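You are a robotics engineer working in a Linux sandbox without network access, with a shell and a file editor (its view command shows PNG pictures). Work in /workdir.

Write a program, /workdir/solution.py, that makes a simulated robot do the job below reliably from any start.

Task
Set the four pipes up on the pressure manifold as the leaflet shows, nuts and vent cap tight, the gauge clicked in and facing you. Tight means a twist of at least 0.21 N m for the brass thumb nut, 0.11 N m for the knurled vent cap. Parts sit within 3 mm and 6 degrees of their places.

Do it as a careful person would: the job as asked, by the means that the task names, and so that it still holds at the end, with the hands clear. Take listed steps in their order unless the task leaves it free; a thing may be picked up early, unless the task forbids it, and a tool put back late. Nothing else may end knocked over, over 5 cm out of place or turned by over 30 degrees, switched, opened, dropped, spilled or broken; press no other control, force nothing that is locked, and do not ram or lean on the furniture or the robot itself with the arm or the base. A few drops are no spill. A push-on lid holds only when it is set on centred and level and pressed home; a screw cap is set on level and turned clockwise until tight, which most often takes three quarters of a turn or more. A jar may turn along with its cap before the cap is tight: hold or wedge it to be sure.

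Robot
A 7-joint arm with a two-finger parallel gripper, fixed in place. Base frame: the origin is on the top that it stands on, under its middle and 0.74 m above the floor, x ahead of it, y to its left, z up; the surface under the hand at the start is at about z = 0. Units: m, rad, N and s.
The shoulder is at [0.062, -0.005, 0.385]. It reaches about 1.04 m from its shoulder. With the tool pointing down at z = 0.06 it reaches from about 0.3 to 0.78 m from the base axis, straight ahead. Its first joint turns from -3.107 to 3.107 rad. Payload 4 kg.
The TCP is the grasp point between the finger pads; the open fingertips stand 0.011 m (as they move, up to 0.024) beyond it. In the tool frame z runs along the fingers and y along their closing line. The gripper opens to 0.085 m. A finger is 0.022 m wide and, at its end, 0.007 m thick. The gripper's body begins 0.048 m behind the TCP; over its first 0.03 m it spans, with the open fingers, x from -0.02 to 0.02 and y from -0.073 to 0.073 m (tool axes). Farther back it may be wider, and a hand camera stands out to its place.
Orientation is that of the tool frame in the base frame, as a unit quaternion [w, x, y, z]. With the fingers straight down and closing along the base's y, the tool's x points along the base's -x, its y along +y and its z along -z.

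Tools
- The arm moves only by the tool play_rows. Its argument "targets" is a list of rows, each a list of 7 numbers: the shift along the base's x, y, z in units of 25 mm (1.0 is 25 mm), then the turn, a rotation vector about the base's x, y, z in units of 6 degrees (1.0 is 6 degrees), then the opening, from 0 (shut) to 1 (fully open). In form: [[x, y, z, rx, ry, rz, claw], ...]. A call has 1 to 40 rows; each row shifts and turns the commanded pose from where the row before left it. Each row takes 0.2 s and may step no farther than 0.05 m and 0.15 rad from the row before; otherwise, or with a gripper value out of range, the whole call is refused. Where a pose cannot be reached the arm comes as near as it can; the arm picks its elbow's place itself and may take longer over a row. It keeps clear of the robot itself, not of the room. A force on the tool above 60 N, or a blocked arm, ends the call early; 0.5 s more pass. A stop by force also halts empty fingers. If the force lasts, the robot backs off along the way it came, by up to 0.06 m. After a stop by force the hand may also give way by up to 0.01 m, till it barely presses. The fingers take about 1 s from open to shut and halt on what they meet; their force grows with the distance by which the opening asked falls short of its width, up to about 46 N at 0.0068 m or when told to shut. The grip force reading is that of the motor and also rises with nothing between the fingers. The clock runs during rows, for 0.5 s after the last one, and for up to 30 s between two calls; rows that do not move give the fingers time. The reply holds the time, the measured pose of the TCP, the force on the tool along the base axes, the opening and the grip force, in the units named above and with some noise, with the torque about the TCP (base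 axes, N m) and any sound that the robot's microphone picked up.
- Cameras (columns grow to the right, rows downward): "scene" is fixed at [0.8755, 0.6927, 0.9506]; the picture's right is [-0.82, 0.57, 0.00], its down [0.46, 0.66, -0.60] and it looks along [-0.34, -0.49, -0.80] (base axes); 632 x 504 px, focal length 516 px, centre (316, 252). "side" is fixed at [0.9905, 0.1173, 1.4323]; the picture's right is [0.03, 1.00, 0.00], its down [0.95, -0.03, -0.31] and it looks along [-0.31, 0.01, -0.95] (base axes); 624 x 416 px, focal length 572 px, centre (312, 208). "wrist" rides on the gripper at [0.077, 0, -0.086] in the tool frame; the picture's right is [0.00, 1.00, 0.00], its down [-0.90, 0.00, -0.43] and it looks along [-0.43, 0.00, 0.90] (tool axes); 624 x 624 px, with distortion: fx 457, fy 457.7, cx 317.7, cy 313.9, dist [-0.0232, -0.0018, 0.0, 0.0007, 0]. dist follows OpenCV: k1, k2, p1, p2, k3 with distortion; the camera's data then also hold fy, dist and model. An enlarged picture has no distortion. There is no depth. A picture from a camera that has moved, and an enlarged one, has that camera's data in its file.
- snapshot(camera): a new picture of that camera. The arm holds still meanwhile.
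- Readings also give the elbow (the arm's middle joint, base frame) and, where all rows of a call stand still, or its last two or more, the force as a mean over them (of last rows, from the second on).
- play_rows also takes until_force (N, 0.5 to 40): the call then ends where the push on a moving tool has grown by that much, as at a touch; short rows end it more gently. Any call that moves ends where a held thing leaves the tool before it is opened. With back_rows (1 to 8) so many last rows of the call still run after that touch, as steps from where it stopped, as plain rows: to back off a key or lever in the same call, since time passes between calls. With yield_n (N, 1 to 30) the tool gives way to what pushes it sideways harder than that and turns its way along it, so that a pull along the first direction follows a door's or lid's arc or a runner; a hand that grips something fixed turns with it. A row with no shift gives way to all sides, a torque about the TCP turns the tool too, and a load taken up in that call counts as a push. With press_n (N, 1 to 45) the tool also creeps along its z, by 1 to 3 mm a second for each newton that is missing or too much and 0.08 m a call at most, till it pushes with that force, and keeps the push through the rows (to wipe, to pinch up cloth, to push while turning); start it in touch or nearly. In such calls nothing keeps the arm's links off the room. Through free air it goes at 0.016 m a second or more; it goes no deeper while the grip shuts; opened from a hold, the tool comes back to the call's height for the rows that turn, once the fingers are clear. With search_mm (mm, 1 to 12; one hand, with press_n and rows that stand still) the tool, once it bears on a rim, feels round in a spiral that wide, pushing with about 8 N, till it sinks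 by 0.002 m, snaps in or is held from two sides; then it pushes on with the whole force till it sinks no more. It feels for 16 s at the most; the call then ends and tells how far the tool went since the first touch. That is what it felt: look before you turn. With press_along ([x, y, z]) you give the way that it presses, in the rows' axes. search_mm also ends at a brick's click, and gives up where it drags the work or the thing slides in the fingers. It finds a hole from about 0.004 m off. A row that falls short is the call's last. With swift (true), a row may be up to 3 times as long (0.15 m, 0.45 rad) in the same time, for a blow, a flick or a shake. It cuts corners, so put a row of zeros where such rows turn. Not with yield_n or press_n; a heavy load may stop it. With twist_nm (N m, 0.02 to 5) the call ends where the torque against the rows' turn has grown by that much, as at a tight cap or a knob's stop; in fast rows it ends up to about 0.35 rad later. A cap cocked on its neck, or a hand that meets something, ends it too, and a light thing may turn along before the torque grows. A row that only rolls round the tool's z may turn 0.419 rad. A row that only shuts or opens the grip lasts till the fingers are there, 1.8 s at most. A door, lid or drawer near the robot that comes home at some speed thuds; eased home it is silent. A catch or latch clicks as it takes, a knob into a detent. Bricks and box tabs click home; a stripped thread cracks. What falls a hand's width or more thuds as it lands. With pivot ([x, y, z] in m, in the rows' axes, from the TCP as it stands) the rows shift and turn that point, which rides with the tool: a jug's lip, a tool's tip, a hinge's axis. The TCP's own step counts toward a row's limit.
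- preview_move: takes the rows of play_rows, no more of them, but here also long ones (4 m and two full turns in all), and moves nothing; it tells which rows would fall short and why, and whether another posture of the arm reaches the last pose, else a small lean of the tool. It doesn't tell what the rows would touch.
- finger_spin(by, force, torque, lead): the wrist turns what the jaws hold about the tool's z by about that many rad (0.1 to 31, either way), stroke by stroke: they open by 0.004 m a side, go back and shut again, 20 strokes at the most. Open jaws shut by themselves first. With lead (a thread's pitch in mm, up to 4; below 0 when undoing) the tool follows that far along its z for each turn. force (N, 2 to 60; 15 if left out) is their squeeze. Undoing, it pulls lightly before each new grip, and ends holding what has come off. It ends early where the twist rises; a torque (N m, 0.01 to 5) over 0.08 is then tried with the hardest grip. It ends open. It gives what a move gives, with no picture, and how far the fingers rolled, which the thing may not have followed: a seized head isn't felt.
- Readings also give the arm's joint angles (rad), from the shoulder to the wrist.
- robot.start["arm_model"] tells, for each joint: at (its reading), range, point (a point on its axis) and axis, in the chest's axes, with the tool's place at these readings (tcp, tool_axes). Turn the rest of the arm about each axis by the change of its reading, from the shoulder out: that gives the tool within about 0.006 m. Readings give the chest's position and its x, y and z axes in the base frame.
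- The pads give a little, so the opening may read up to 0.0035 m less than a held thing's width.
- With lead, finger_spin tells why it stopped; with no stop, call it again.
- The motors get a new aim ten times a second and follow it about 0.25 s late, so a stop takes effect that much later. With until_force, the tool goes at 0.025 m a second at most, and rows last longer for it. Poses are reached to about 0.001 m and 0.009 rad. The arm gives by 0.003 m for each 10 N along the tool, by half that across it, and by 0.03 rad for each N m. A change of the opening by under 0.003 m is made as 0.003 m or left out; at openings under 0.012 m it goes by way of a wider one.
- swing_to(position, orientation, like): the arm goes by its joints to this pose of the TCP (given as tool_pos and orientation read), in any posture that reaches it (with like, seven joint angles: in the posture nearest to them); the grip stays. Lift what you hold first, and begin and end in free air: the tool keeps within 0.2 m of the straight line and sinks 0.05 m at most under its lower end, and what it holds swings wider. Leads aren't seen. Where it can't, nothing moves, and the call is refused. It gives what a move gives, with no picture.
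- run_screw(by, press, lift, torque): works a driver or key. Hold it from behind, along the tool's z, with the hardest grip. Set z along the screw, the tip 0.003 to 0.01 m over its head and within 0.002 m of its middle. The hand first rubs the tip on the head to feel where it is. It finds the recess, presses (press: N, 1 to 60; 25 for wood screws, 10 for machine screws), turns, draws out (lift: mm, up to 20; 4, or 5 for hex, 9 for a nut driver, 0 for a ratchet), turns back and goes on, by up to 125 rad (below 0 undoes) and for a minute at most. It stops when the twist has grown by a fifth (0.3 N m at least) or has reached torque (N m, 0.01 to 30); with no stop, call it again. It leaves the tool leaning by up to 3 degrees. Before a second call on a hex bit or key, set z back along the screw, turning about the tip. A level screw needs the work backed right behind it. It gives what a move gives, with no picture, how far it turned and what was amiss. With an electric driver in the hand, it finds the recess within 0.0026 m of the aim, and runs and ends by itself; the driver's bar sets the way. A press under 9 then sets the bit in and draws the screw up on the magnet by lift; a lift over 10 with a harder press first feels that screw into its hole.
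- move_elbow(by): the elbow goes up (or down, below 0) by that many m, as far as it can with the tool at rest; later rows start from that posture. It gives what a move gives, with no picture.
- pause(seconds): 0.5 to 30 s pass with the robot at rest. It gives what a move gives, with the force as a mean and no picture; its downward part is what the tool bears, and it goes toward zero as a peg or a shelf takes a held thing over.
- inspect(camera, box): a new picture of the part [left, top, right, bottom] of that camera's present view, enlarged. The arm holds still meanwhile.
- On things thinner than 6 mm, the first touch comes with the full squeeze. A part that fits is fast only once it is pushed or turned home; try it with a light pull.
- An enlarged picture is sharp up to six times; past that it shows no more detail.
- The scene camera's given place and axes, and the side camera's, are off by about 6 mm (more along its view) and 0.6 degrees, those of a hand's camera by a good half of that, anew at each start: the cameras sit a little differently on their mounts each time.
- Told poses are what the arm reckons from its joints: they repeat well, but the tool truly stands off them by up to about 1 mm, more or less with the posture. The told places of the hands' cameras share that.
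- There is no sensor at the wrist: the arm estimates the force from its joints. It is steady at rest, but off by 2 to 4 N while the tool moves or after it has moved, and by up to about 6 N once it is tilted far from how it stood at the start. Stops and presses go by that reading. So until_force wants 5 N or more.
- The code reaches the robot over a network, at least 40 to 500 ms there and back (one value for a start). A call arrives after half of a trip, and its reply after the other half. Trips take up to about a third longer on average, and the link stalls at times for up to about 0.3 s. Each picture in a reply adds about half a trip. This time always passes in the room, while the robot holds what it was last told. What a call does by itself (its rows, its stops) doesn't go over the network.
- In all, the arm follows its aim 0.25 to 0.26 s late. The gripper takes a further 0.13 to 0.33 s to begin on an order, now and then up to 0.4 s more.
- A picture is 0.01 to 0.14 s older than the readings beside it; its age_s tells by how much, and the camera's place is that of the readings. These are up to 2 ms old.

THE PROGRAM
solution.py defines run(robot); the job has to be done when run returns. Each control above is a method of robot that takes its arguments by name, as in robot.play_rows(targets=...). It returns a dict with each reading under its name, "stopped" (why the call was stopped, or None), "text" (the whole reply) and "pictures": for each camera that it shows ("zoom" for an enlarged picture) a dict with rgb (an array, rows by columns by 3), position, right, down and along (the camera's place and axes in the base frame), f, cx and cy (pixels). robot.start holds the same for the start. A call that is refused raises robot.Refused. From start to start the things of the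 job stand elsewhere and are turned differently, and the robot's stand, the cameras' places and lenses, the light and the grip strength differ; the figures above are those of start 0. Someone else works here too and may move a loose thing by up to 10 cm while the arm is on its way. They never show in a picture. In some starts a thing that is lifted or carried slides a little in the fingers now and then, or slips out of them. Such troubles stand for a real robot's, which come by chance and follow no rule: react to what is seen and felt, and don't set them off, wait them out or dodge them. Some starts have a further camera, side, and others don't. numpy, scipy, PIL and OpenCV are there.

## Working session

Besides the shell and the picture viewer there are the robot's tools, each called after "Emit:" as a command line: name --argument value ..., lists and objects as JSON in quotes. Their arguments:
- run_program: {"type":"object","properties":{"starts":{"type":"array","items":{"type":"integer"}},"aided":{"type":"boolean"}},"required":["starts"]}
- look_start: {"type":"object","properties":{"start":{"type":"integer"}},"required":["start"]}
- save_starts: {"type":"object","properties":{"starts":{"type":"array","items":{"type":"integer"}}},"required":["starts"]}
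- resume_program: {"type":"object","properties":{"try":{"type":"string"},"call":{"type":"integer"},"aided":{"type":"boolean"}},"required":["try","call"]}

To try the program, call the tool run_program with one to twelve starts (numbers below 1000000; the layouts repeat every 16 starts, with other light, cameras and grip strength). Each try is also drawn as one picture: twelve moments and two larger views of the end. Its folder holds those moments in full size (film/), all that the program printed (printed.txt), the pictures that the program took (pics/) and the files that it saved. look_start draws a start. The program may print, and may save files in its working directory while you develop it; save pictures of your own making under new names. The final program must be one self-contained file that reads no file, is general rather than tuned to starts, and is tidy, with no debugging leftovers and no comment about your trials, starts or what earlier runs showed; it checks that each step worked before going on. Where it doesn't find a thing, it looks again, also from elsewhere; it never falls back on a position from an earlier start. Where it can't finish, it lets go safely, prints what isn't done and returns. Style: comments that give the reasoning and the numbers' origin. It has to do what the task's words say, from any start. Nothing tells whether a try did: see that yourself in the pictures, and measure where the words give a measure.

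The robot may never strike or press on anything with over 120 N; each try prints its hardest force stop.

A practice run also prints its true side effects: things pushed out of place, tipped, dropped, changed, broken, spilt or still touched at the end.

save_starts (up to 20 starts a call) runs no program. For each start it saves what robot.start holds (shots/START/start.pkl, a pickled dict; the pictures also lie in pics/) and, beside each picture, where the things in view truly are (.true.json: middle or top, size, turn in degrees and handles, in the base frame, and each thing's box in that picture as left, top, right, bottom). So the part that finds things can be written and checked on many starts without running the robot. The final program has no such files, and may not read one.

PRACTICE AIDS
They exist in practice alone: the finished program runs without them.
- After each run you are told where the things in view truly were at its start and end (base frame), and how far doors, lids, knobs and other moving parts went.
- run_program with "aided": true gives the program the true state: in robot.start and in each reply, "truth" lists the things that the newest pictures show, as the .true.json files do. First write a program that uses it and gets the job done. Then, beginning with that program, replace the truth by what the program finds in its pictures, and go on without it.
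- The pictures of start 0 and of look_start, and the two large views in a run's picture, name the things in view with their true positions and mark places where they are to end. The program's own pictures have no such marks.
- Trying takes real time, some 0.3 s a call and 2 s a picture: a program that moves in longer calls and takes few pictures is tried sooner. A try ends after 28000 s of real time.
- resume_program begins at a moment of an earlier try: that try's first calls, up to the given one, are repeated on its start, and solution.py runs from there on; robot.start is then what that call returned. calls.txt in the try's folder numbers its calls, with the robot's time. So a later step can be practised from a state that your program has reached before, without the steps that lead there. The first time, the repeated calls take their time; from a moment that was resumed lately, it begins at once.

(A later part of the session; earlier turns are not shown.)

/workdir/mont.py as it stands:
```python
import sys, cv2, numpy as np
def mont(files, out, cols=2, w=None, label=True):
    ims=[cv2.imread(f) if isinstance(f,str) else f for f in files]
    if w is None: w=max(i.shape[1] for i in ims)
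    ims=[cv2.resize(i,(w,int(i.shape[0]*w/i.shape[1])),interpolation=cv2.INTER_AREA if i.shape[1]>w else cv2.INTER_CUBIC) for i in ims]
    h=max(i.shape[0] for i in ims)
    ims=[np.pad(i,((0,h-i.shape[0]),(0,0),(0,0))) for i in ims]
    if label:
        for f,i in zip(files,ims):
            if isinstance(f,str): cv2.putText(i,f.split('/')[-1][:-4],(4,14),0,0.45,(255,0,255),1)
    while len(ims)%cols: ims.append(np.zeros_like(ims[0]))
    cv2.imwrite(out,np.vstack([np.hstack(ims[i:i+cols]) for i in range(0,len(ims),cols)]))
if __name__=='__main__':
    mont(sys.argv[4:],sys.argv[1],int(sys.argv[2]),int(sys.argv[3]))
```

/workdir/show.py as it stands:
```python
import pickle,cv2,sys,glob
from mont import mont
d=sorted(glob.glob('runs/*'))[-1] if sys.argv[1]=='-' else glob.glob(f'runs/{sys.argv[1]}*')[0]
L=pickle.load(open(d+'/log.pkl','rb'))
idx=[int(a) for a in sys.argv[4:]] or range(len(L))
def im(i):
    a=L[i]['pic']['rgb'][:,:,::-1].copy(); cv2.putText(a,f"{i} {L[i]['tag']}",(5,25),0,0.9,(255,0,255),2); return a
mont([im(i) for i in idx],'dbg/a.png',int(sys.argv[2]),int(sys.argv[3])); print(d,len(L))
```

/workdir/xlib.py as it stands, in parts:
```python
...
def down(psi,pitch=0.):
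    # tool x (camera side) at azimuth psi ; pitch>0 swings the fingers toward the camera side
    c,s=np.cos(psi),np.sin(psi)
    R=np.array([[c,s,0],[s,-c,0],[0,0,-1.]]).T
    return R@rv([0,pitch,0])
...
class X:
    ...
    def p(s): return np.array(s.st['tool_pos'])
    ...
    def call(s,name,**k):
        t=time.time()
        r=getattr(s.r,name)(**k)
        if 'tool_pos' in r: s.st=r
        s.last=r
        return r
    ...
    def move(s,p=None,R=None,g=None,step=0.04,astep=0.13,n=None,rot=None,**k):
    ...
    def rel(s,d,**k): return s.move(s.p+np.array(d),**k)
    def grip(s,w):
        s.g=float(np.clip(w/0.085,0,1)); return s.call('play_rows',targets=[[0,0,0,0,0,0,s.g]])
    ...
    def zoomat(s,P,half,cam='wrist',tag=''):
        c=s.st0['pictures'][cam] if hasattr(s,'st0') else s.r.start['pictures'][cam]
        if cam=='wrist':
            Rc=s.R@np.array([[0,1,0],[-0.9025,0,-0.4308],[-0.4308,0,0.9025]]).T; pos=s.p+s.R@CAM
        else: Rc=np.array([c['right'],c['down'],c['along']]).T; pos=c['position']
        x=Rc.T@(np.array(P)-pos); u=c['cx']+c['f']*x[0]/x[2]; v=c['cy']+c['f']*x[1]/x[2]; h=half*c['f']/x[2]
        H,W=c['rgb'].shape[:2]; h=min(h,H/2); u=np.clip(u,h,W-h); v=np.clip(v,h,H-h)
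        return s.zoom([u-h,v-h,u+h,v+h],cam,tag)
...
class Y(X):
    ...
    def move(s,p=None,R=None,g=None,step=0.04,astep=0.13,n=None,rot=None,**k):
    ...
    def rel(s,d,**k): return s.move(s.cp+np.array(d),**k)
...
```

View /workdir/dbg/a.png

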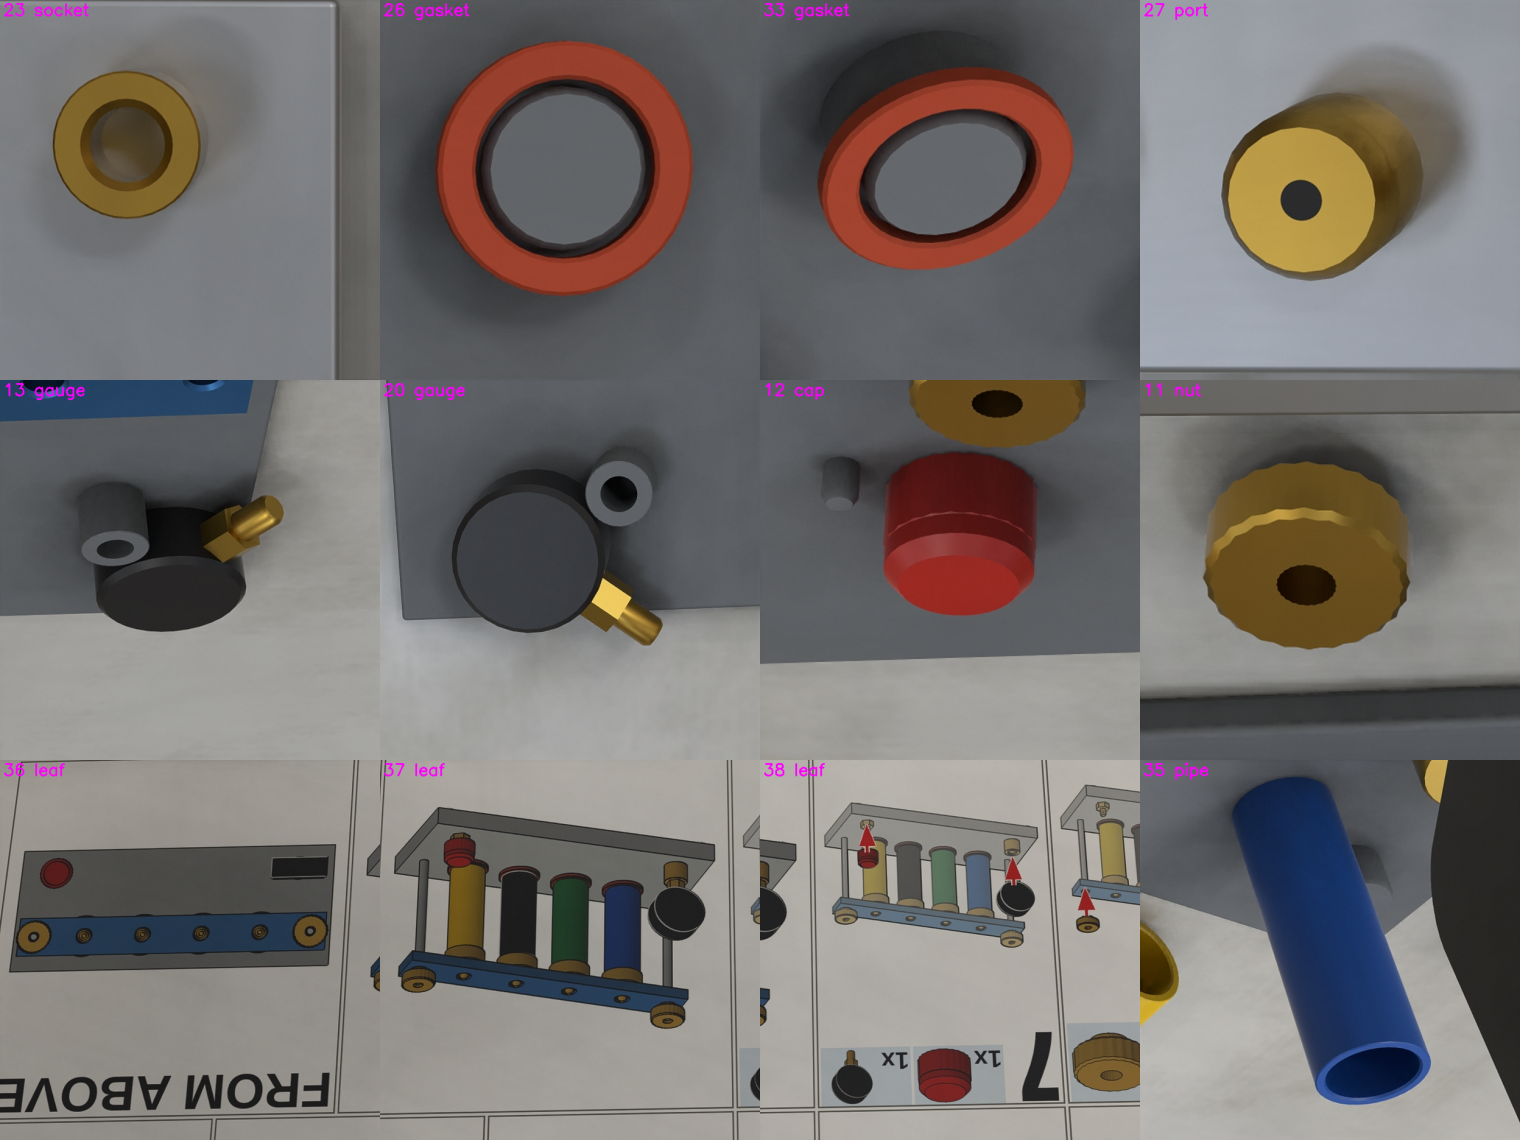

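```bash
cd /workdir && cat runs/010_start0/printed.txt | cut -c1-150 && cat runs/009_start0/printed.txt | cut -c1-150 | head -50; python show.py 010 4 380
```

```text
grip 12.6 z 42.0 w 0.0369 45.7 F [1.7, 0.8, 0.3] 
lift 13.4 z 61.7 w 0.0173 45.6 F [1.3, -0.5, -0.7] 
down 16.0 z 49.2 w 0.0047 42.7 F [-7.0, -1.8, 38.1] 
light 20.4 z 24.2 w 0.0348 0.1 F [0.8, 0.2, -0.8] 
wait 22.0 z 24.1 w 0.0348 0.1 F [0.8, 0.2, -0.9] 
lift 24.0 z 34.2 w 0.0348 0.1 F [1.3, -0.5, -0.2] 
lift 24.8 z 53.7 w 0.0348 0.1 F [1.7, 0.7, -0.5] 
wait 27.4 z 53.8 w 0.0348 0.1 F [1.6, 0.4, -0.5] 
grip 34.9 z 40.8 w 0.0369 45.9 F [0.5, -0.7, 0.0] 
lift 35.7 z 61.1 w 0.0044 42.3 F [0.5, 0.1, 0.2] 
down 38.2 z 26.1 w 0.004 42.5 F [2.0, 0.9, 0.4] 
light 42.2 z 24.7 w 0.0329 0.0 F [1.9, 0.8, -0.1] 
wait 43.8 z 24.7 w 0.0329 0.1 F [1.9, 0.8, -0.1] 
lift 45.8 z 35.0 w 0.0329 0.1 F [0.7, 0.9, 0.0] 
lift 46.6 z 54.6 w 0.0329 0.1 F [0.7, 0.2, -0.2] 
wait 49.2 z 54.3 w 0.0329 0.0 F [0.9, 0.0, -0.2] 
grip 56.5 z 37.8 w 0.0369 45.1 F [1.3, -1.0, 1.7] 
lift 57.4 z 54.9 w 0.0236 46.0 F [0.6, -0.4, -7.0] 
down 60.0 z 37.0 w 0.004 43.0 F [-6.1, -1.6, 26.8] 
light 65.2 z 31.3 w 0.0296 3.0 F [-1.2, -0.9, 14.2] 
wait 66.8 z 31.3 w 0.0296 3.3 F [-1.3, -0.9, 14.2] 
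lift 68.3 z 31.9 w 0.0289 0.2 F [0.3, -0.3, -0.8] stopped in row 5: the held thing left the too
lift 69.1 z 52.1 w 0.0289 0.1 F [1.1, 0.4, 0.4] 
wait 71.7 z 51.8 w 0.0289 0.0 F [1.0, 0.4, 0.5] 
grip 80.2 z 42.1 w 0.0 36.0 F [-0.5, -1.6, 1.3] 
lift 81.4 z 48.6 w 0.0 32.9 F [0.6, 1.2, 0.5] stopped in row 4: the held thing left the too
down 84.0 z 31.8 w 0.0 36.1 F [-0.2, 0.6, 16.1] 
light 88.6 z 31.3 w 0.03 3.7 F [-1.9, 1.1, 17.6] 
wait 90.2 z 31.3 w 0.03 3.3 F [-1.9, 1.1, 17.5] 
lift 91.9 z 32.6 w 0.0293 0.1 F [1.3, 0.5, -1.1] stopped in row 6: the held thing left the too
lift 92.7 z 52.3 w 0.0325 0.1 F [0.5, 0.2, -1.1] 
wait 95.3 z 52.2 w 0.0325 0.1 F [0.5, 0.2, -1.0] 
grip 12.6 z 37.4 w 0.0369 5.1 F [1.2, 0.3, 0.4] 
wait 14.2 z 37.3 w 0.0369 5.0 F [1.3, 0.3, 0.4] 
lift 15.1 z 67.4 w 0.0329 0.0 F [0.5, 0.8, -0.9] stopped in row 1: the held thing left the too
lift 16.4 z 67.6 w 0.0359 0.1 F [0.7, 1.2, -1.0] 
wait 18.2 z 67.7 w 0.0359 0.0 F [0.7, 1.3, -0.9] 
wait 19.8 z 67.7 w 0.0359 0.0 F [0.7, 1.2, -1.0] 
side 20.9 z 67.0 w 0.0359 0.1 F [1.0, -0.1, -1.0] 
back 21.9 z 67.5 w 0.0359 0.1 F [0.1, -0.8, 0.4] 
grip 29.2 z 37.7 w 0.0369 12.6 F [0.5, 0.0, 0.0] 
wait 30.8 z 37.7 w 0.0369 13.0 F [0.2, -0.1, 0.2] 
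lift 31.7 z 67.9 w 0.0333 0.1 F [0.7, -0.4, 0.0] stopped in row 1: the held thing left the too
lift 32.5 z 66.6 w 0.0333 0.0 F [0.9, -0.3, 0.3] 
wait 34.4 z 66.7 w 0.0333 0.1 F [0.9, -0.3, 0.4] 
wait 36.0 z 66.7 w 0.0333 0.1 F [0.9, -0.3, 0.4] 
side 37.0 z 66.6 w 0.0333 0.1 F [0.3, 0.5, -0.5] 
back 38.0 z 67.1 w 0.0333 0.1 F [1.5, 0.9, 1.0] 
grip 46.3 z 37.1 w 0.0369 17.6 F [1.9, 0.3, -1.4] 
wait 47.9 z 37.1 w 0.0369 17.1 F [1.9, 0.3, -1.4] 
lift 48.7 z 67.3 w 0.0319 0.1 F [0.9, 0.2, -0.6] stopped in row 1: the held thing left the too
lift 49.5 z 67.3 w 0.0319 0.0 F [1.0, 0.3, -0.4] 
wait 51.2 z 67.2 w 0.0319 0.1 F [0.9, 0.3, -0.4] 
wait 52.8 z 67.2 w 0.0319 0.0 F [0.9, 0.2, -0.4] 
side 53.8 z 67.2 w 0.0319 0.1 F [0.5, -2.1, -0.4] 
back 54.9 z 67.1 w 0.0319 0.2 F [-0.1, 0.2, 1.1] 
grip 63.8 z 37.0 w 0.0369 22.1 F [0.7, -0.1, -0.6] 
wait 65.3 z 37.0 w 0.0369 22.4 F [0.7, -0.1, -0.6] 
lift 66.1 z 67.3 w 0.0312 0.4 F [0.4, 0.3, -0.6] stopped in row 1: the held thing left the too
lift 66.9 z 67.1 w 0.0308 0.0 F [0.2, 0.4, -0.5] 
wait 68.7 z 67.0 w 0.0308 0.1 F [0.2, 0.4, -0.5] 
wait 70.3 z 67.0 w 0.0308 0.0 F [0.2, 0.4, -0.5] 
side 71.3 z 67.2 w 0.0308 0.2 F [1.3, -0.3, -1.1] 
back 72.3 z 66.5 w 0.0308 0.0 F [1.3, 0.6, -0.5] 
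runs/010_start0 16
```

View /workdir/dbg/a.png

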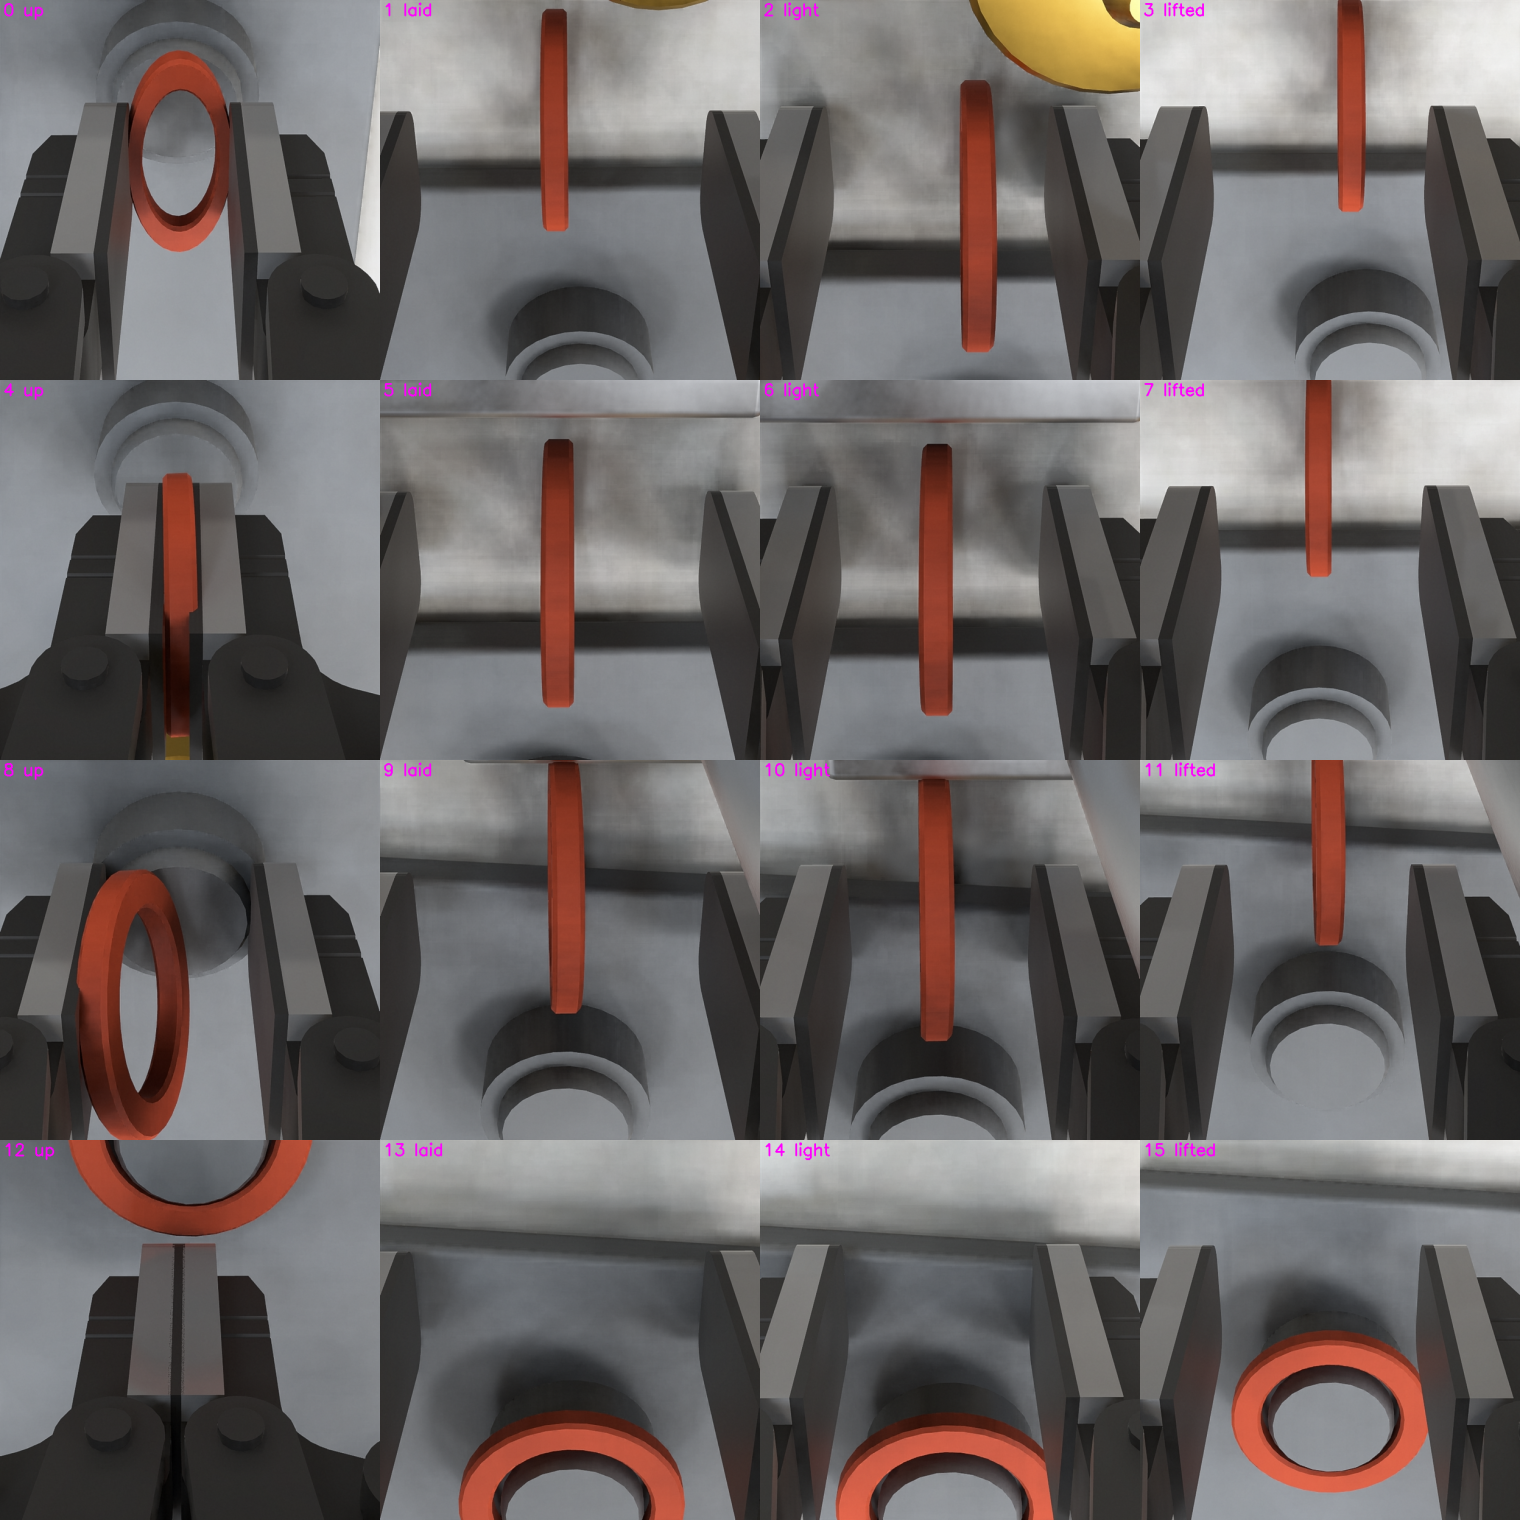

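```bash
cd /workdir && cat > solution.py <<'E'
import sys; sys.path.insert(0,'/workdir')
from xlib import *
def run(robot):
    x=Y(robot); t0=time.time(); D=np.radians
    x.move([0.5,-0.07,0.30]); x.move(rot=[0,0,np.pi])
    def s(t): print(t,x.st['clock'],'z',round(x.p[2]*1e3,1),'w',x.st['grip_width'],x.st['gripper_force'],'F',x.st['force'],(x.st['stopped'] or '')[:45])
    for i,(gx,z,sq) in enumerate(((0.6055,0.040,0.0355),(0.5355,0.040,0.031),(0.4655,0.040,0.026),(0.3955,0.040,0.021))):
        c=[gx,0.0148]
        x.move([*c,0.08],down(D(90)),g=0.045/0.085); x.move([*c,z],step=0.01)
        x.grip(sq); s('grip')
        for k in range(8):
            x.rel([0,0,0.001],n=2); s('  lift')
            if k in(0,2,4,7): x.zoomat(x.p-[0,0,0.019],0.03,tag=f'{sq} {k+1}')
        x.move([*c,z+0.003]); x.grip(0.05); x.move([*c,0.08])
E
```

```text
(no output)
```

Emit:
run_program --starts '[0]' --aided true

```text
start 0: the program ran to its end; ended at 73 s after 74 calls; force stops 0; side effects: none; picture: runs/011_start0/film.png
truly, at the start (base frame, m): pressure manifold middle [0.507, 0.24, 0.077], turned 90.0 degrees; flat gasket middle [0.605, 0.015, 0.022], turned 90.0 degrees; blue test pipe middle [0.41, -0.096, 0.053], turned 16.0 degrees; brass stopper middle [0.648, -0.236, 0.02], turned 160.0 degrees; flat gasket middle [0.535, 0.015, 0.022], turned 90.0 degrees; green test pipe middle [0.429, -0.226, 0.045], turned 55.0 degrees; brass stopper middle [0.535, -0.06, 0.028], turned 90.0 degrees; flat gasket middle [0.465, 0.015, 0.022], turned 90.0 degrees; black test pipe middle [0.514, -0.256, 0.045], turned 76.0 degrees; brass stopper middle [0.473, -0.11, 0.028], turned 39.0 degrees; flat gasket middle [0.395, 0.015, 0.022],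 turned 90.0 degrees; yellow test pipe middle [0.289, -0.096, 0.015], turned 92.0 degrees; brass stopper middle [0.616, 0.118, 0.02], turned -135.0 degrees; clamp yoke middle [0.526, 0.494, 0.025], turned -178.0 degrees; brass thumb nut middle [0.534, 0.412, 0.008], turned -18.0 degrees; brass thumb nut middle [0.53, 0.545, 0.016], turned -176.0 degrees
truly, at the end (base frame, m): pressure manifold middle [0.507, 0.24, 0.077], turned 90.0 degrees; flat gasket middle [0.606, 0.015, 0.022], turned 90.0 degrees; blue test pipe middle [0.41, -0.096, 0.053], turned 16.0 degrees; brass stopper middle [0.648, -0.236, 0.02], turned 160.0 degrees; flat gasket middle [0.545, 0.015, 0.02], turned 77.0 degrees; green test pipe middle [0.429, -0.226, 0.045], turned 55.0 degrees; brass stopper middle [0.535, -0.06, 0.028], turned 90.0 degrees; flat gasket middle [0.475, 0.015, 0.02], turned 102.0 degrees; black test pipe middle [0.514, -0.256, 0.045], turned 76.0 degrees; brass stopper middle [0.474, -0.11, 0.028], turned 39.0 degrees; flat gasket middle [0.397, -0.014, 0.016], turned 54.0 degrees; yellow test pipe middle [0.289, -0.096, 0.015], turned 92.0 degrees; brass stopper middle [0.616, 0.118, 0.02], turned -135.0 degrees; clamp yoke middle [0.526, 0.494, 0.025], turned -178.0 degrees; brass thumb nut middle [0.534, 0.412, 0.008], turned -18.0 degrees; brass thumb nut middle [0.53, 0.545, 0.016], turned -176.0 degrees
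grip 12.4 z 40.1 w 0.0369 5.3 F [1.5, 1.0, -0.1] 
  lift 13.4 z 41.1 w 0.0369 5.3 F [1.8, 0.9, -0.7] 
  lift 14.6 z 42.1 w 0.0369 4.8 F [1.8, 0.8, -0.4] 
  lift 15.6 z 43.1 w 0.0369 3.8 F [1.9, 0.7, -0.6] 
  lift 16.7 z 44.3 w 0.0369 4.3 F [1.8, 0.9, -0.5] 
  lift 17.8 z 45.5 w 0.0369 5.0 F [1.6, 0.9, -0.6] 
  lift 18.9 z 46.4 w 0.0352 0.1 F [1.6, 1.2, -0.6] 
  lift 19.9 z 47.5 w 0.0352 0.1 F [1.6, 1.1, -0.6] 
  lift 20.9 z 48.4 w 0.0352 0.1 F [1.4, 0.9, -0.9] 
grip 28.8 z 40.6 w 0.0369 26.7 F [0.4, 1.1, 0.0] 
  lift 29.8 z 40.6 w 0.0369 26.5 F [0.4, 1.1, 0.0] 
  lift 31.0 z 41.6 w 0.0369 27.1 F [0.5, 1.2, -0.6] 
  lift 32.0 z 42.7 w 0.0365 24.3 F [0.6, 1.4, -0.6] 
  lift 33.2 z 44.0 w 0.0329 10.9 F [0.4, 0.8, -1.0] 
  lift 33.9 z 44.8 w 0.0304 0.6 F [0.6, 0.8, -0.2] stopped in row 2: the held thing left the too
  lift 35.1 z 45.5 w 0.0304 0.7 F [0.7, 0.7, -0.4] 
  lift 36.1 z 46.7 w 0.0304 0.7 F [1.1, 0.8, -0.4] 
  lift 37.1 z 47.5 w 0.03 1.0 F [-0.7, 0.6, 0.6] 
grip 44.6 z 40.1 w 0.0369 43.7 F [0.3, 0.1, 0.4] 
  lift 45.6 z 40.8 w 0.0369 43.9 F [0.1, 0.5, -0.3] 
  lift 46.8 z 42.0 w 0.0348 31.4 F [0.3, 0.6, -0.3] 
  lift 48.0 z 43.6 w 0.0268 3.1 F [1.1, 0.4, 0.6] stopped in row 2: the held thing left the too
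  lift 49.1 z 44.6 w 0.026 0.2 F [0.3, 0.4, -0.4] 
  lift 50.1 z 45.7 w 0.026 0.1 F [0.5, 0.7, 0.0] 
  lift 51.3 z 46.8 w 0.026 0.1 F [0.7, 0.7, 0.0] 
  lift 52.3 z 47.6 w 0.026 0.0 F [0.7, 0.4, 0.1] 
  lift 53.3 z 48.7 w 0.026 0.1 F [0.4, 0.6, 0.0] 
grip 60.2 z 39.9 w 0.0369 45.9 F [-0.2, -0.3, 0.0] 
  lift 61.2 z 40.7 w 0.0369 45.6 F [-0.1, -0.1, -0.4] 
  lift 63.1 z 43.8 w 0.0236 18.9 F [0.3, 0.7, 4.2] 
  lift 64.1 z 43.8 w 0.0236 19.1 F [0.3, 1.0, 2.5] 
  lift 65.2 z 43.9 w 0.0236 18.7 F [1.2, 1.5, 0.3] 
  lift 66.2 z 44.0 w 0.0236 18.5 F [0.6, -0.1, -4.1] 
  lift 67.4 z 44.3 w 0.0236 18.5 F [0.4, -0.7, -6.0] 
  lift 68.4 z 44.9 w 0.0236 18.3 F [0.3, -0.6, -6.2] 
  lift 69.4 z 46.1 w 0.0236 18.8 F [0.0, -0.5, -6.1]
```

```bash
cd /workdir && python show.py - 4 380
```

```text
runs/011_start0 16
```

View /workdir/dbg/a.png

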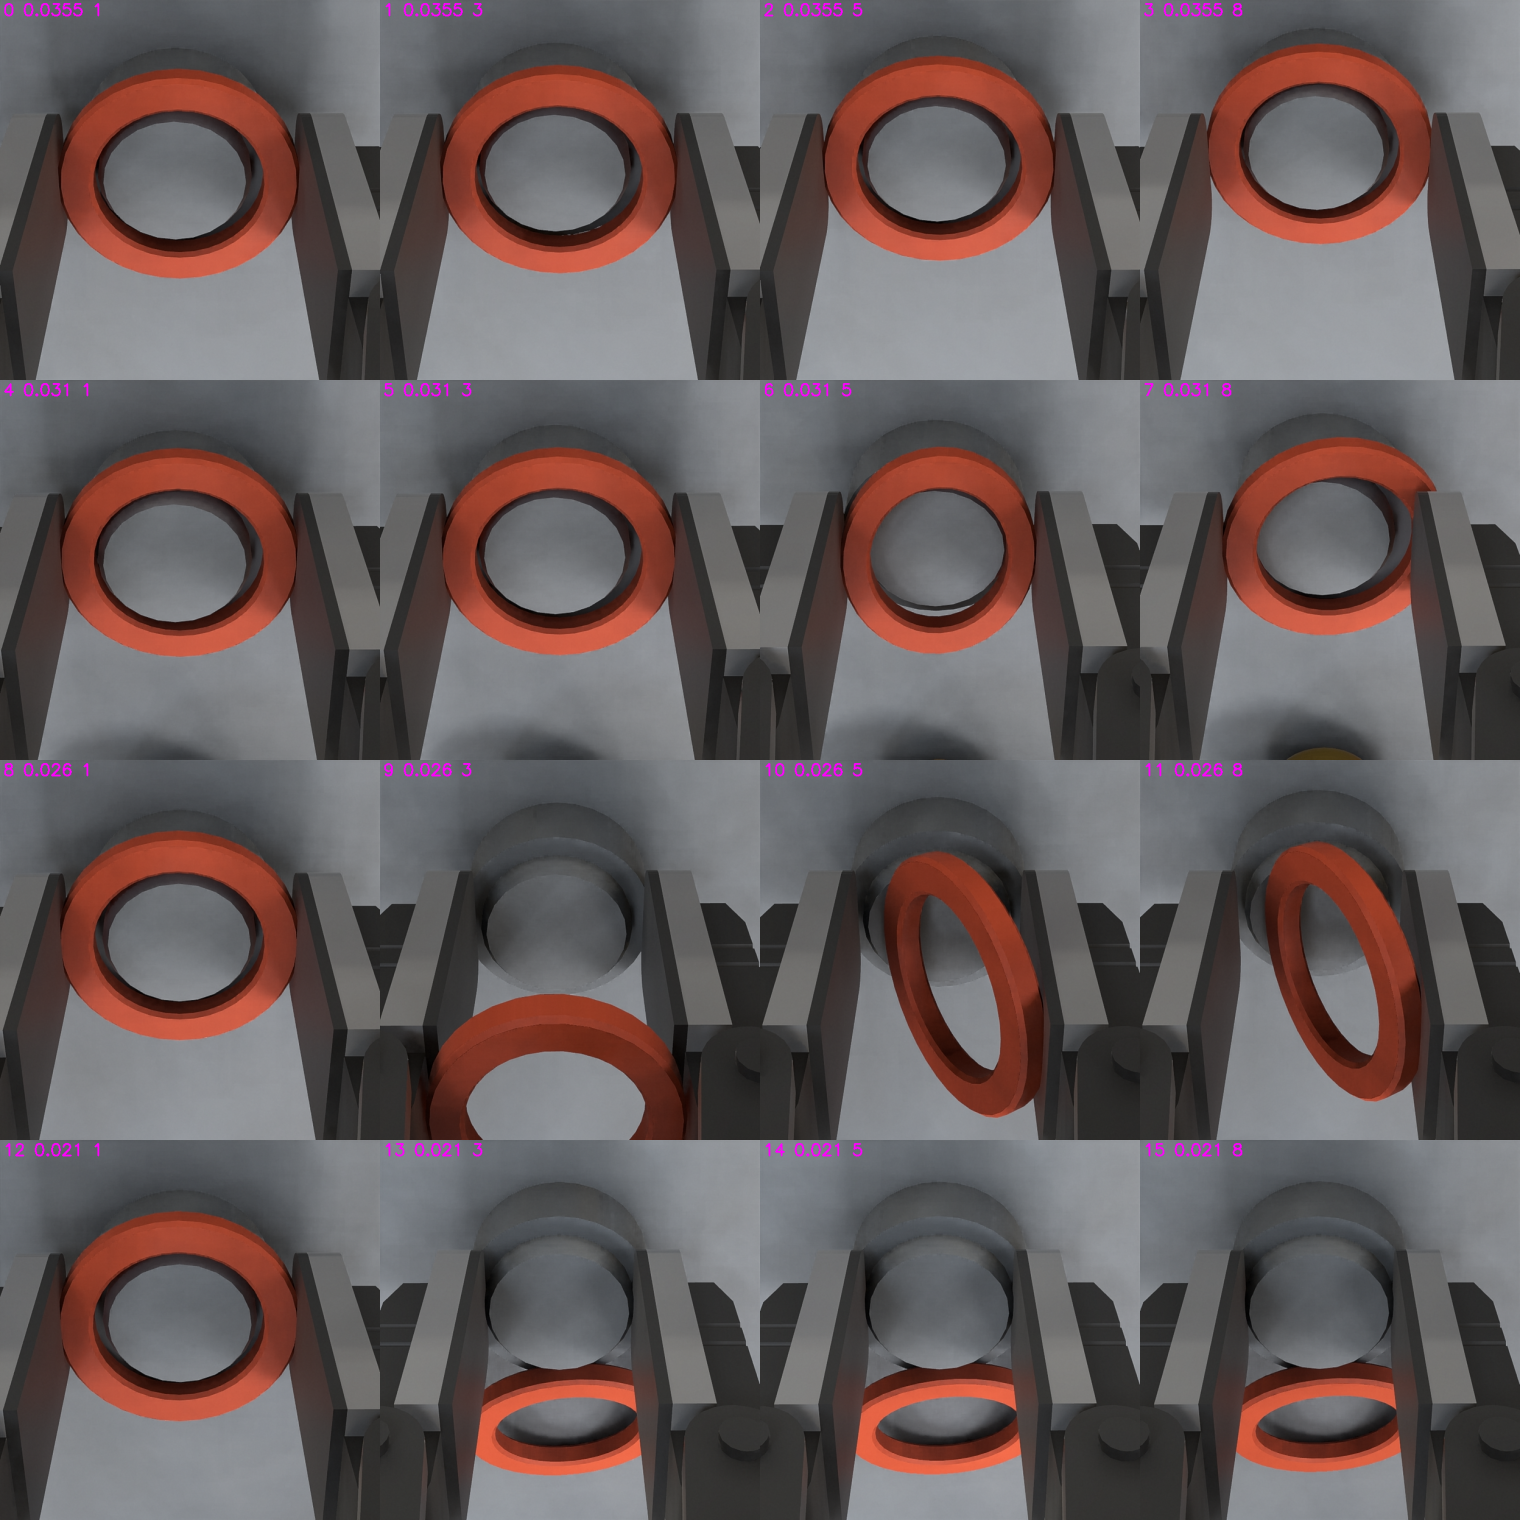

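```bash
cd /workdir && cat > solution.py <<'E'
import sys; sys.path.insert(0,'/workdir')
from xlib import *
def run(robot):
    x=Y(robot); t0=time.time(); D=np.radians
    x.move([0.5,-0.07,0.30]); x.move(rot=[0,0,np.pi])
    def s(t): print(t,x.st['clock'],'z',round(x.p[2]*1e3,1),'w',x.st['grip_width'],x.st['gripper_force'],'F',x.st['force'],(x.st['stopped'] or '')[:45])
    for i,(gx,z,sq) in enumerate(((0.6051,0.033,0.0345),(0.5351,0.033,0.0315),(0.4651,0.038,0.028),(0.3951,0.040,0.022))):
        c=[gx,0.0148]
        x.move([*c,0.08],down(D(90)),g=0.045/0.085); x.move([*c,z],step=0.01)
        x.grip(sq); s('grip')
        x.rel([0,0,0.10],n=1,swift=True); s('  lift')
        x.zoomat(x.p-[0,0,0.019],0.04,tag=f'{sq}')
        x.call('pause',seconds=2); s('  wait')
        x.zoomat(x.p-[0,0,0.019],0.04,tag=f'{sq}')
        x.move([*c,0.05]); x.grip(0.05); x.zoomat(x.p-[0,0,0.019],0.04,tag=f'{sq}'); x.move([*c,0.08])
E
```

```text
(no output)
```

Emit:
run_program --starts '[0]' --aided true

```text
start 0: the program ran to its end; ended at 55 s after 46 calls; force stops 0; side effects: none; picture: runs/012_start0/film.png
truly, at the start (base frame, m): pressure manifold middle [0.507, 0.24, 0.077], turned 90.0 degrees; flat gasket middle [0.605, 0.015, 0.022], turned 90.0 degrees; blue test pipe middle [0.41, -0.096, 0.053], turned 16.0 degrees; brass stopper middle [0.648, -0.236, 0.02], turned 160.0 degrees; flat gasket middle [0.535, 0.015, 0.022], turned 90.0 degrees; green test pipe middle [0.429, -0.226, 0.045], turned 55.0 degrees; brass stopper middle [0.535, -0.06, 0.028], turned 90.0 degrees; flat gasket middle [0.465, 0.015, 0.022], turned 90.0 degrees; black test pipe middle [0.514, -0.256, 0.045], turned 76.0 degrees; brass stopper middle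 [0.473, -0.11, 0.028], turned 39.0 degrees; flat gasket middle [0.395, 0.015, 0.022], turned 90.0 degrees; yellow test pipe middle [0.289, -0.096, 0.015], turned 92.0 degrees; brass stopper middle [0.616, 0.118, 0.02], turned -135.0 degrees; clamp yoke middle [0.526, 0.494, 0.025], turned -178.0 degrees; brass thumb nut middle [0.534, 0.412, 0.008], turned -18.0 degrees; brass thumb nut middle [0.53, 0.545, 0.016], turned -176.0 degrees
truly, at the end (base frame, m): pressure manifold middle [0.507, 0.24, 0.077], turned 90.0 degrees; flat gasket middle [0.613, 0.014, 0.02], turned 86.0 degrees; blue test pipe middle [0.41, -0.096, 0.053], turned 16.0 degrees; brass stopper middle [0.648, -0.236, 0.02], turned 160.0 degrees; flat gasket middle [0.535, 0.016, 0.022], turned 90.0 degrees; green test pipe middle [0.429, -0.226, 0.045], turned 55.0 degrees; brass stopper middle [0.534, -0.061, 0.028], turned 90.0 degrees; flat gasket middle [0.465, 0.015, 0.022], turned 90.0 degrees; black test pipe middle [0.514, -0.256, 0.045], turned 76.0 degrees; brass stopper middle [0.473, -0.109, 0.028], turned 39.0 degrees; flat gasket middle [0.38, 0.022, 0.02], turned 63.0 degrees; yellow test pipe middle [0.289, -0.096, 0.015], turned 92.0 degrees; brass stopper middle [0.616, 0.118, 0.02], turned -135.0 degrees; clamp yoke middle [0.526, 0.494, 0.025], turned -178.0 degrees; brass thumb nut middle [0.534, 0.412, 0.008], turned -18.0 degrees; brass thumb nut middle [0.53, 0.545, 0.016], turned -176.0 degrees
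grip 12.6 z 33.1 w 0.0369 8.6 F [1.0, 0.4, 0.3] 
  lift 13.5 z 133.1 w 0.0344 0.0 F [0.3, -0.1, -0.2] stopped in row 1: the held thing left the too
  wait 16.3 z 133.1 w 0.0344 0.1 F [0.4, 0.0, -0.3] 
grip 24.4 z 33.5 w 0.0369 26.3 F [1.9, 0.8, -0.9] 
  lift 25.6 z 133.5 w 0.0329 0.2 F [1.1, -0.7, 0.9] stopped in row 1: the held thing left the too
  wait 28.4 z 133.4 w 0.0329 0.1 F [0.9, -0.8, 0.9] 
grip 35.9 z 37.7 w 0.0369 44.7 F [0.1, 0.5, 0.6] 
  lift 37.0 z 138.4 w 0.026 2.0 F [0.5, -0.2, -0.4] 
  wait 39.7 z 138.1 w 0.026 1.3 F [0.6, -0.2, -0.3] 
grip 47.9 z 40.1 w 0.0369 45.7 F [0.8, -1.5, 0.4] 
  lift 48.9 z 124.9 w 0.022 0.1 F [0.8, -0.2, 0.3] stopped in row 1: the held thing left the too
  wait 51.7 z 124.9 w 0.022 0.0 F [0.8, -0.2, 0.2]
```

```bash
cd /workdir && python show.py - 6 250
```

```text
runs/012_start0 12
```

View /workdir/dbg/a.png

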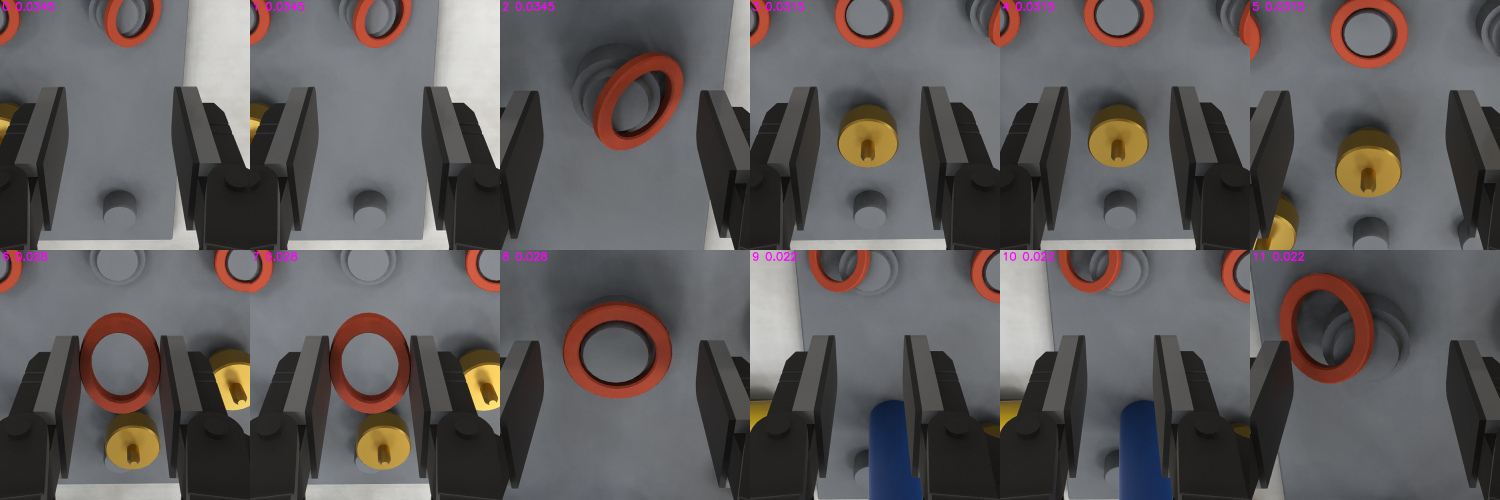

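```bash
cd /workdir && cat > solution.py <<'E'
import sys; sys.path.insert(0,'/workdir')
from xlib import *
def run(robot):
    x=Y(robot); t0=time.time(); D=np.radians
    x.move([0.5,-0.07,0.30]); x.move(rot=[0,0,np.pi])
    def s(t): print(t,x.st['clock'],'z',round(x.p[2]*1e3,1),'w',x.st['grip_width'],x.st['gripper_force'],'F',x.st['force'],(x.st['stopped'] or '')[:45])
    def z(tag): x.zoomat(x.p-[0,0,0.019],0.04,tag=tag)
    n=0
    for i,(gx,zz,sq) in enumerate(((0.6051,0.038,0.028),(0.5351,0.038,0.028),(0.4651,0.038,0.028),(0.3951,0.038,0.028))):
        c=[gx,0.0148]
        x.move([*c,0.08],down(D(90)),g=0.045/0.085); x.move([*c,zz],step=0.01)
        x.grip(sq); s('grip')
        x.rel([0,0,0.10],n=1,swift=True); s('  lift'); z('up')
        if x.st['gripper_force']<0.6:
            x.grip(0.045); continue
        n+=1
        if n==1:
            c=[0.61,0.25]
            x.move([0.61,0.015,0.14]); x.move([*c,0.14]); x.move([*c,0.026]); s('down'); x.grip(0.045); z('laid')
            x.move([*c,0.0235])
            for sq2 in (0.033,0.029,0.025):
                x.grip(sq2); s(f'regrip {sq2}'); x.call('pause',seconds=1); s('wait')
                x.rel([0,0,0.03]); s('lift'); x.call('pause',seconds=3); s('wait'); z(f'{sq2}'); x.move([*c,0.0245]); x.grip(0.045); x.move([*c,0.0235])
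            x.move([*c,0.05]); x.grip(0.022); x.move([c[0]+0.0145,c[1],0.05]); x.move([c[0]+0.0145,c[1],0.025],step=0.01); s('wall'); x.grip(0); s('wall'); z('wall')
            x.rel([0,0,0.03]); s('lift'); x.call('pause',seconds=3); s('wait'); z('wall')
            x.rel([0,0,-0.028]); x.grip(0.02); x.move([*c,0.2]); x.move([0.6,0.015,0.2])
        else:
            c=[0.4829,0.2393+(-0.025,0.025,0.075)[n-2]]
            x.move([gx,0.015,0.2],down(0)); x.move([*c,0.2]); x.move([*c,0.075]); x.move([*c,0.063],step=0.004); s('over'); z('over')
            x.grip(0.031); s('31'); z('31'); x.grip(0.034); s('34'); z('34'); x.grip(0.042); z('open'); x.move([*c,0.2]); x.move([gx,0.015,0.2])
E
```

```text
(no output)
```

Emit:
run_program --starts '[0]' --aided true

```text
start 0: the program ran to its end; ended at 94 s after 68 calls; force stops 0; side effects: none; picture: runs/013_start0/film.png
truly, at the start (base frame, m): pressure manifold middle [0.507, 0.24, 0.077], turned 90.0 degrees; flat gasket middle [0.605, 0.015, 0.022], turned 90.0 degrees; blue test pipe middle [0.41, -0.096, 0.053], turned 16.0 degrees; brass stopper middle [0.648, -0.236, 0.02], turned 160.0 degrees; flat gasket middle [0.535, 0.015, 0.022], turned 90.0 degrees; green test pipe middle [0.429, -0.226, 0.045], turned 55.0 degrees; brass stopper middle [0.535, -0.06, 0.028], turned 90.0 degrees; flat gasket middle [0.465, 0.015, 0.022], turned 90.0 degrees; black test pipe middle [0.514, -0.256, 0.045], turned 76.0 degrees; brass stopper middle [0.473, -0.11, 0.028], turned 39.0 degrees; flat gasket middle [0.395, 0.015, 0.022], turned 90.0 degrees; yellow test pipe middle [0.289, -0.096, 0.015], turned 92.0 degrees; brass stopper middle [0.616, 0.118, 0.02], turned -135.0 degrees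; clamp yoke middle [0.526, 0.494, 0.025], turned -178.0 degrees; brass thumb nut middle [0.534, 0.412, 0.008], turned -18.0 degrees; brass thumb nut middle [0.53, 0.545, 0.016], turned -176.0 degrees
truly, at the end (base frame, m): pressure manifold middle [0.507, 0.24, 0.077], turned 90.0 degrees; flat gasket middle [0.612, 0.25, 0.002], turned 89.0 degrees; blue test pipe middle [0.409, -0.097, 0.053], turned 16.0 degrees; brass stopper middle [0.648, -0.236, 0.02], turned 160.0 degrees; flat gasket middle [0.534, 0.014, 0.022], turned 91.0 degrees; green test pipe middle [0.429, -0.226, 0.045], turned 55.0 degrees; brass stopper middle [0.534, -0.06, 0.028], turned 90.0 degrees; flat gasket middle [0.456, 0.005, 0.02], turned 130.0 degrees; black test pipe middle [0.514, -0.256, 0.045], turned 76.0 degrees; brass stopper middle [0.472, -0.11, 0.028], turned 40.0 degrees; flat gasket middle [0.39, -0.015, 0.016], turned -136.0 degrees; yellow test pipe middle [0.289, -0.096, 0.015], turned 92.0 degrees; brass stopper middle [0.616, 0.118, 0.02], turned -135.0 degrees; clamp yoke middle [0.526, 0.494, 0.025], turned -178.0 degrees; brass thumb nut middle [0.534, 0.412, 0.008], turned -18.0 degrees; brass thumb nut middle [0.53, 0.545, 0.016], turned -176.0 degrees
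grip 13.3 z 38.1 w 0.0369 44.9 F [1.0, 0.5, 0.0] 
  lift 14.9 z 137.2 w 0.026 1.0 F [0.4, 0.5, -0.9] 
down 20.5 z 27.3 w 0.026 1.5 F [1.8, -1.7, 0.1] 
regrip 0.033 24.8 z 23.6 w 0.0336 1.4 F [2.1, -1.9, 0.7] 
wait 26.4 z 23.6 w 0.0336 0.8 F [2.0, -1.9, 0.6] 
lift 27.2 z 53.2 w 0.0329 0.1 F [0.0, -0.4, -0.5] 
wait 30.8 z 53.9 w 0.0329 0.1 F [0.3, -0.1, -0.2] 
regrip 0.029 35.0 z 23.7 w 0.0296 1.4 F [0.8, 0.8, -0.2] 
wait 36.6 z 23.7 w 0.0296 0.7 F [0.7, 0.8, -0.2] 
lift 37.4 z 54.3 w 0.0293 0.0 F [1.2, 0.6, -0.9] 
wait 41.0 z 54.0 w 0.0293 0.1 F [1.3, 0.7, -0.4] 
regrip 0.025 45.4 z 24.4 w 0.0256 1.5 F [0.9, -0.1, 0.6] 
wait 47.0 z 24.4 w 0.0256 2.0 F [1.3, 0.1, 0.4] 
lift 47.8 z 53.3 w 0.0253 0.1 F [1.3, 0.0, -0.7] 
wait 51.4 z 53.5 w 0.0253 0.1 F [1.3, 0.1, -0.5] 
wall 59.0 z 24.8 w 0.022 0.0 F [0.3, -0.3, 0.0] 
wall 60.5 z 25.1 w 0.0104 45.5 F [0.4, -0.2, 0.1] 
lift 61.4 z 55.5 w 0.0104 45.7 F [0.0, -0.9, -1.3] 
wait 65.0 z 55.5 w 0.0104 45.9 F [0.0, -0.4, -1.0] 
grip 77.2 z 38.7 w 0.0369 44.9 F [-3.2, -1.1, 0.1] 
  lift 78.3 z 132.4 w 0.026 0.1 F [0.0, 0.5, 1.0] stopped in row 1: the held thing left the too
grip 84.3 z 37.9 w 0.0369 45.1 F [1.7, 1.3, -1.1] 
  lift 85.4 z 124.7 w 0.0283 0.0 F [0.1, -0.8, -0.4] stopped in row 1: the held thing left the too
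grip 91.8 z 38.1 w 0.0369 45.3 F [0.7, -0.1, 0.1] 
  lift 93.0 z 134.1 w 0.0256 0.0 F [-0.2, 0.4, -0.8] stopped in row 1: the held thing left the too
```

```bash
cd /workdir && python show.py - 6 250
```

```text
runs/013_start0 10
```

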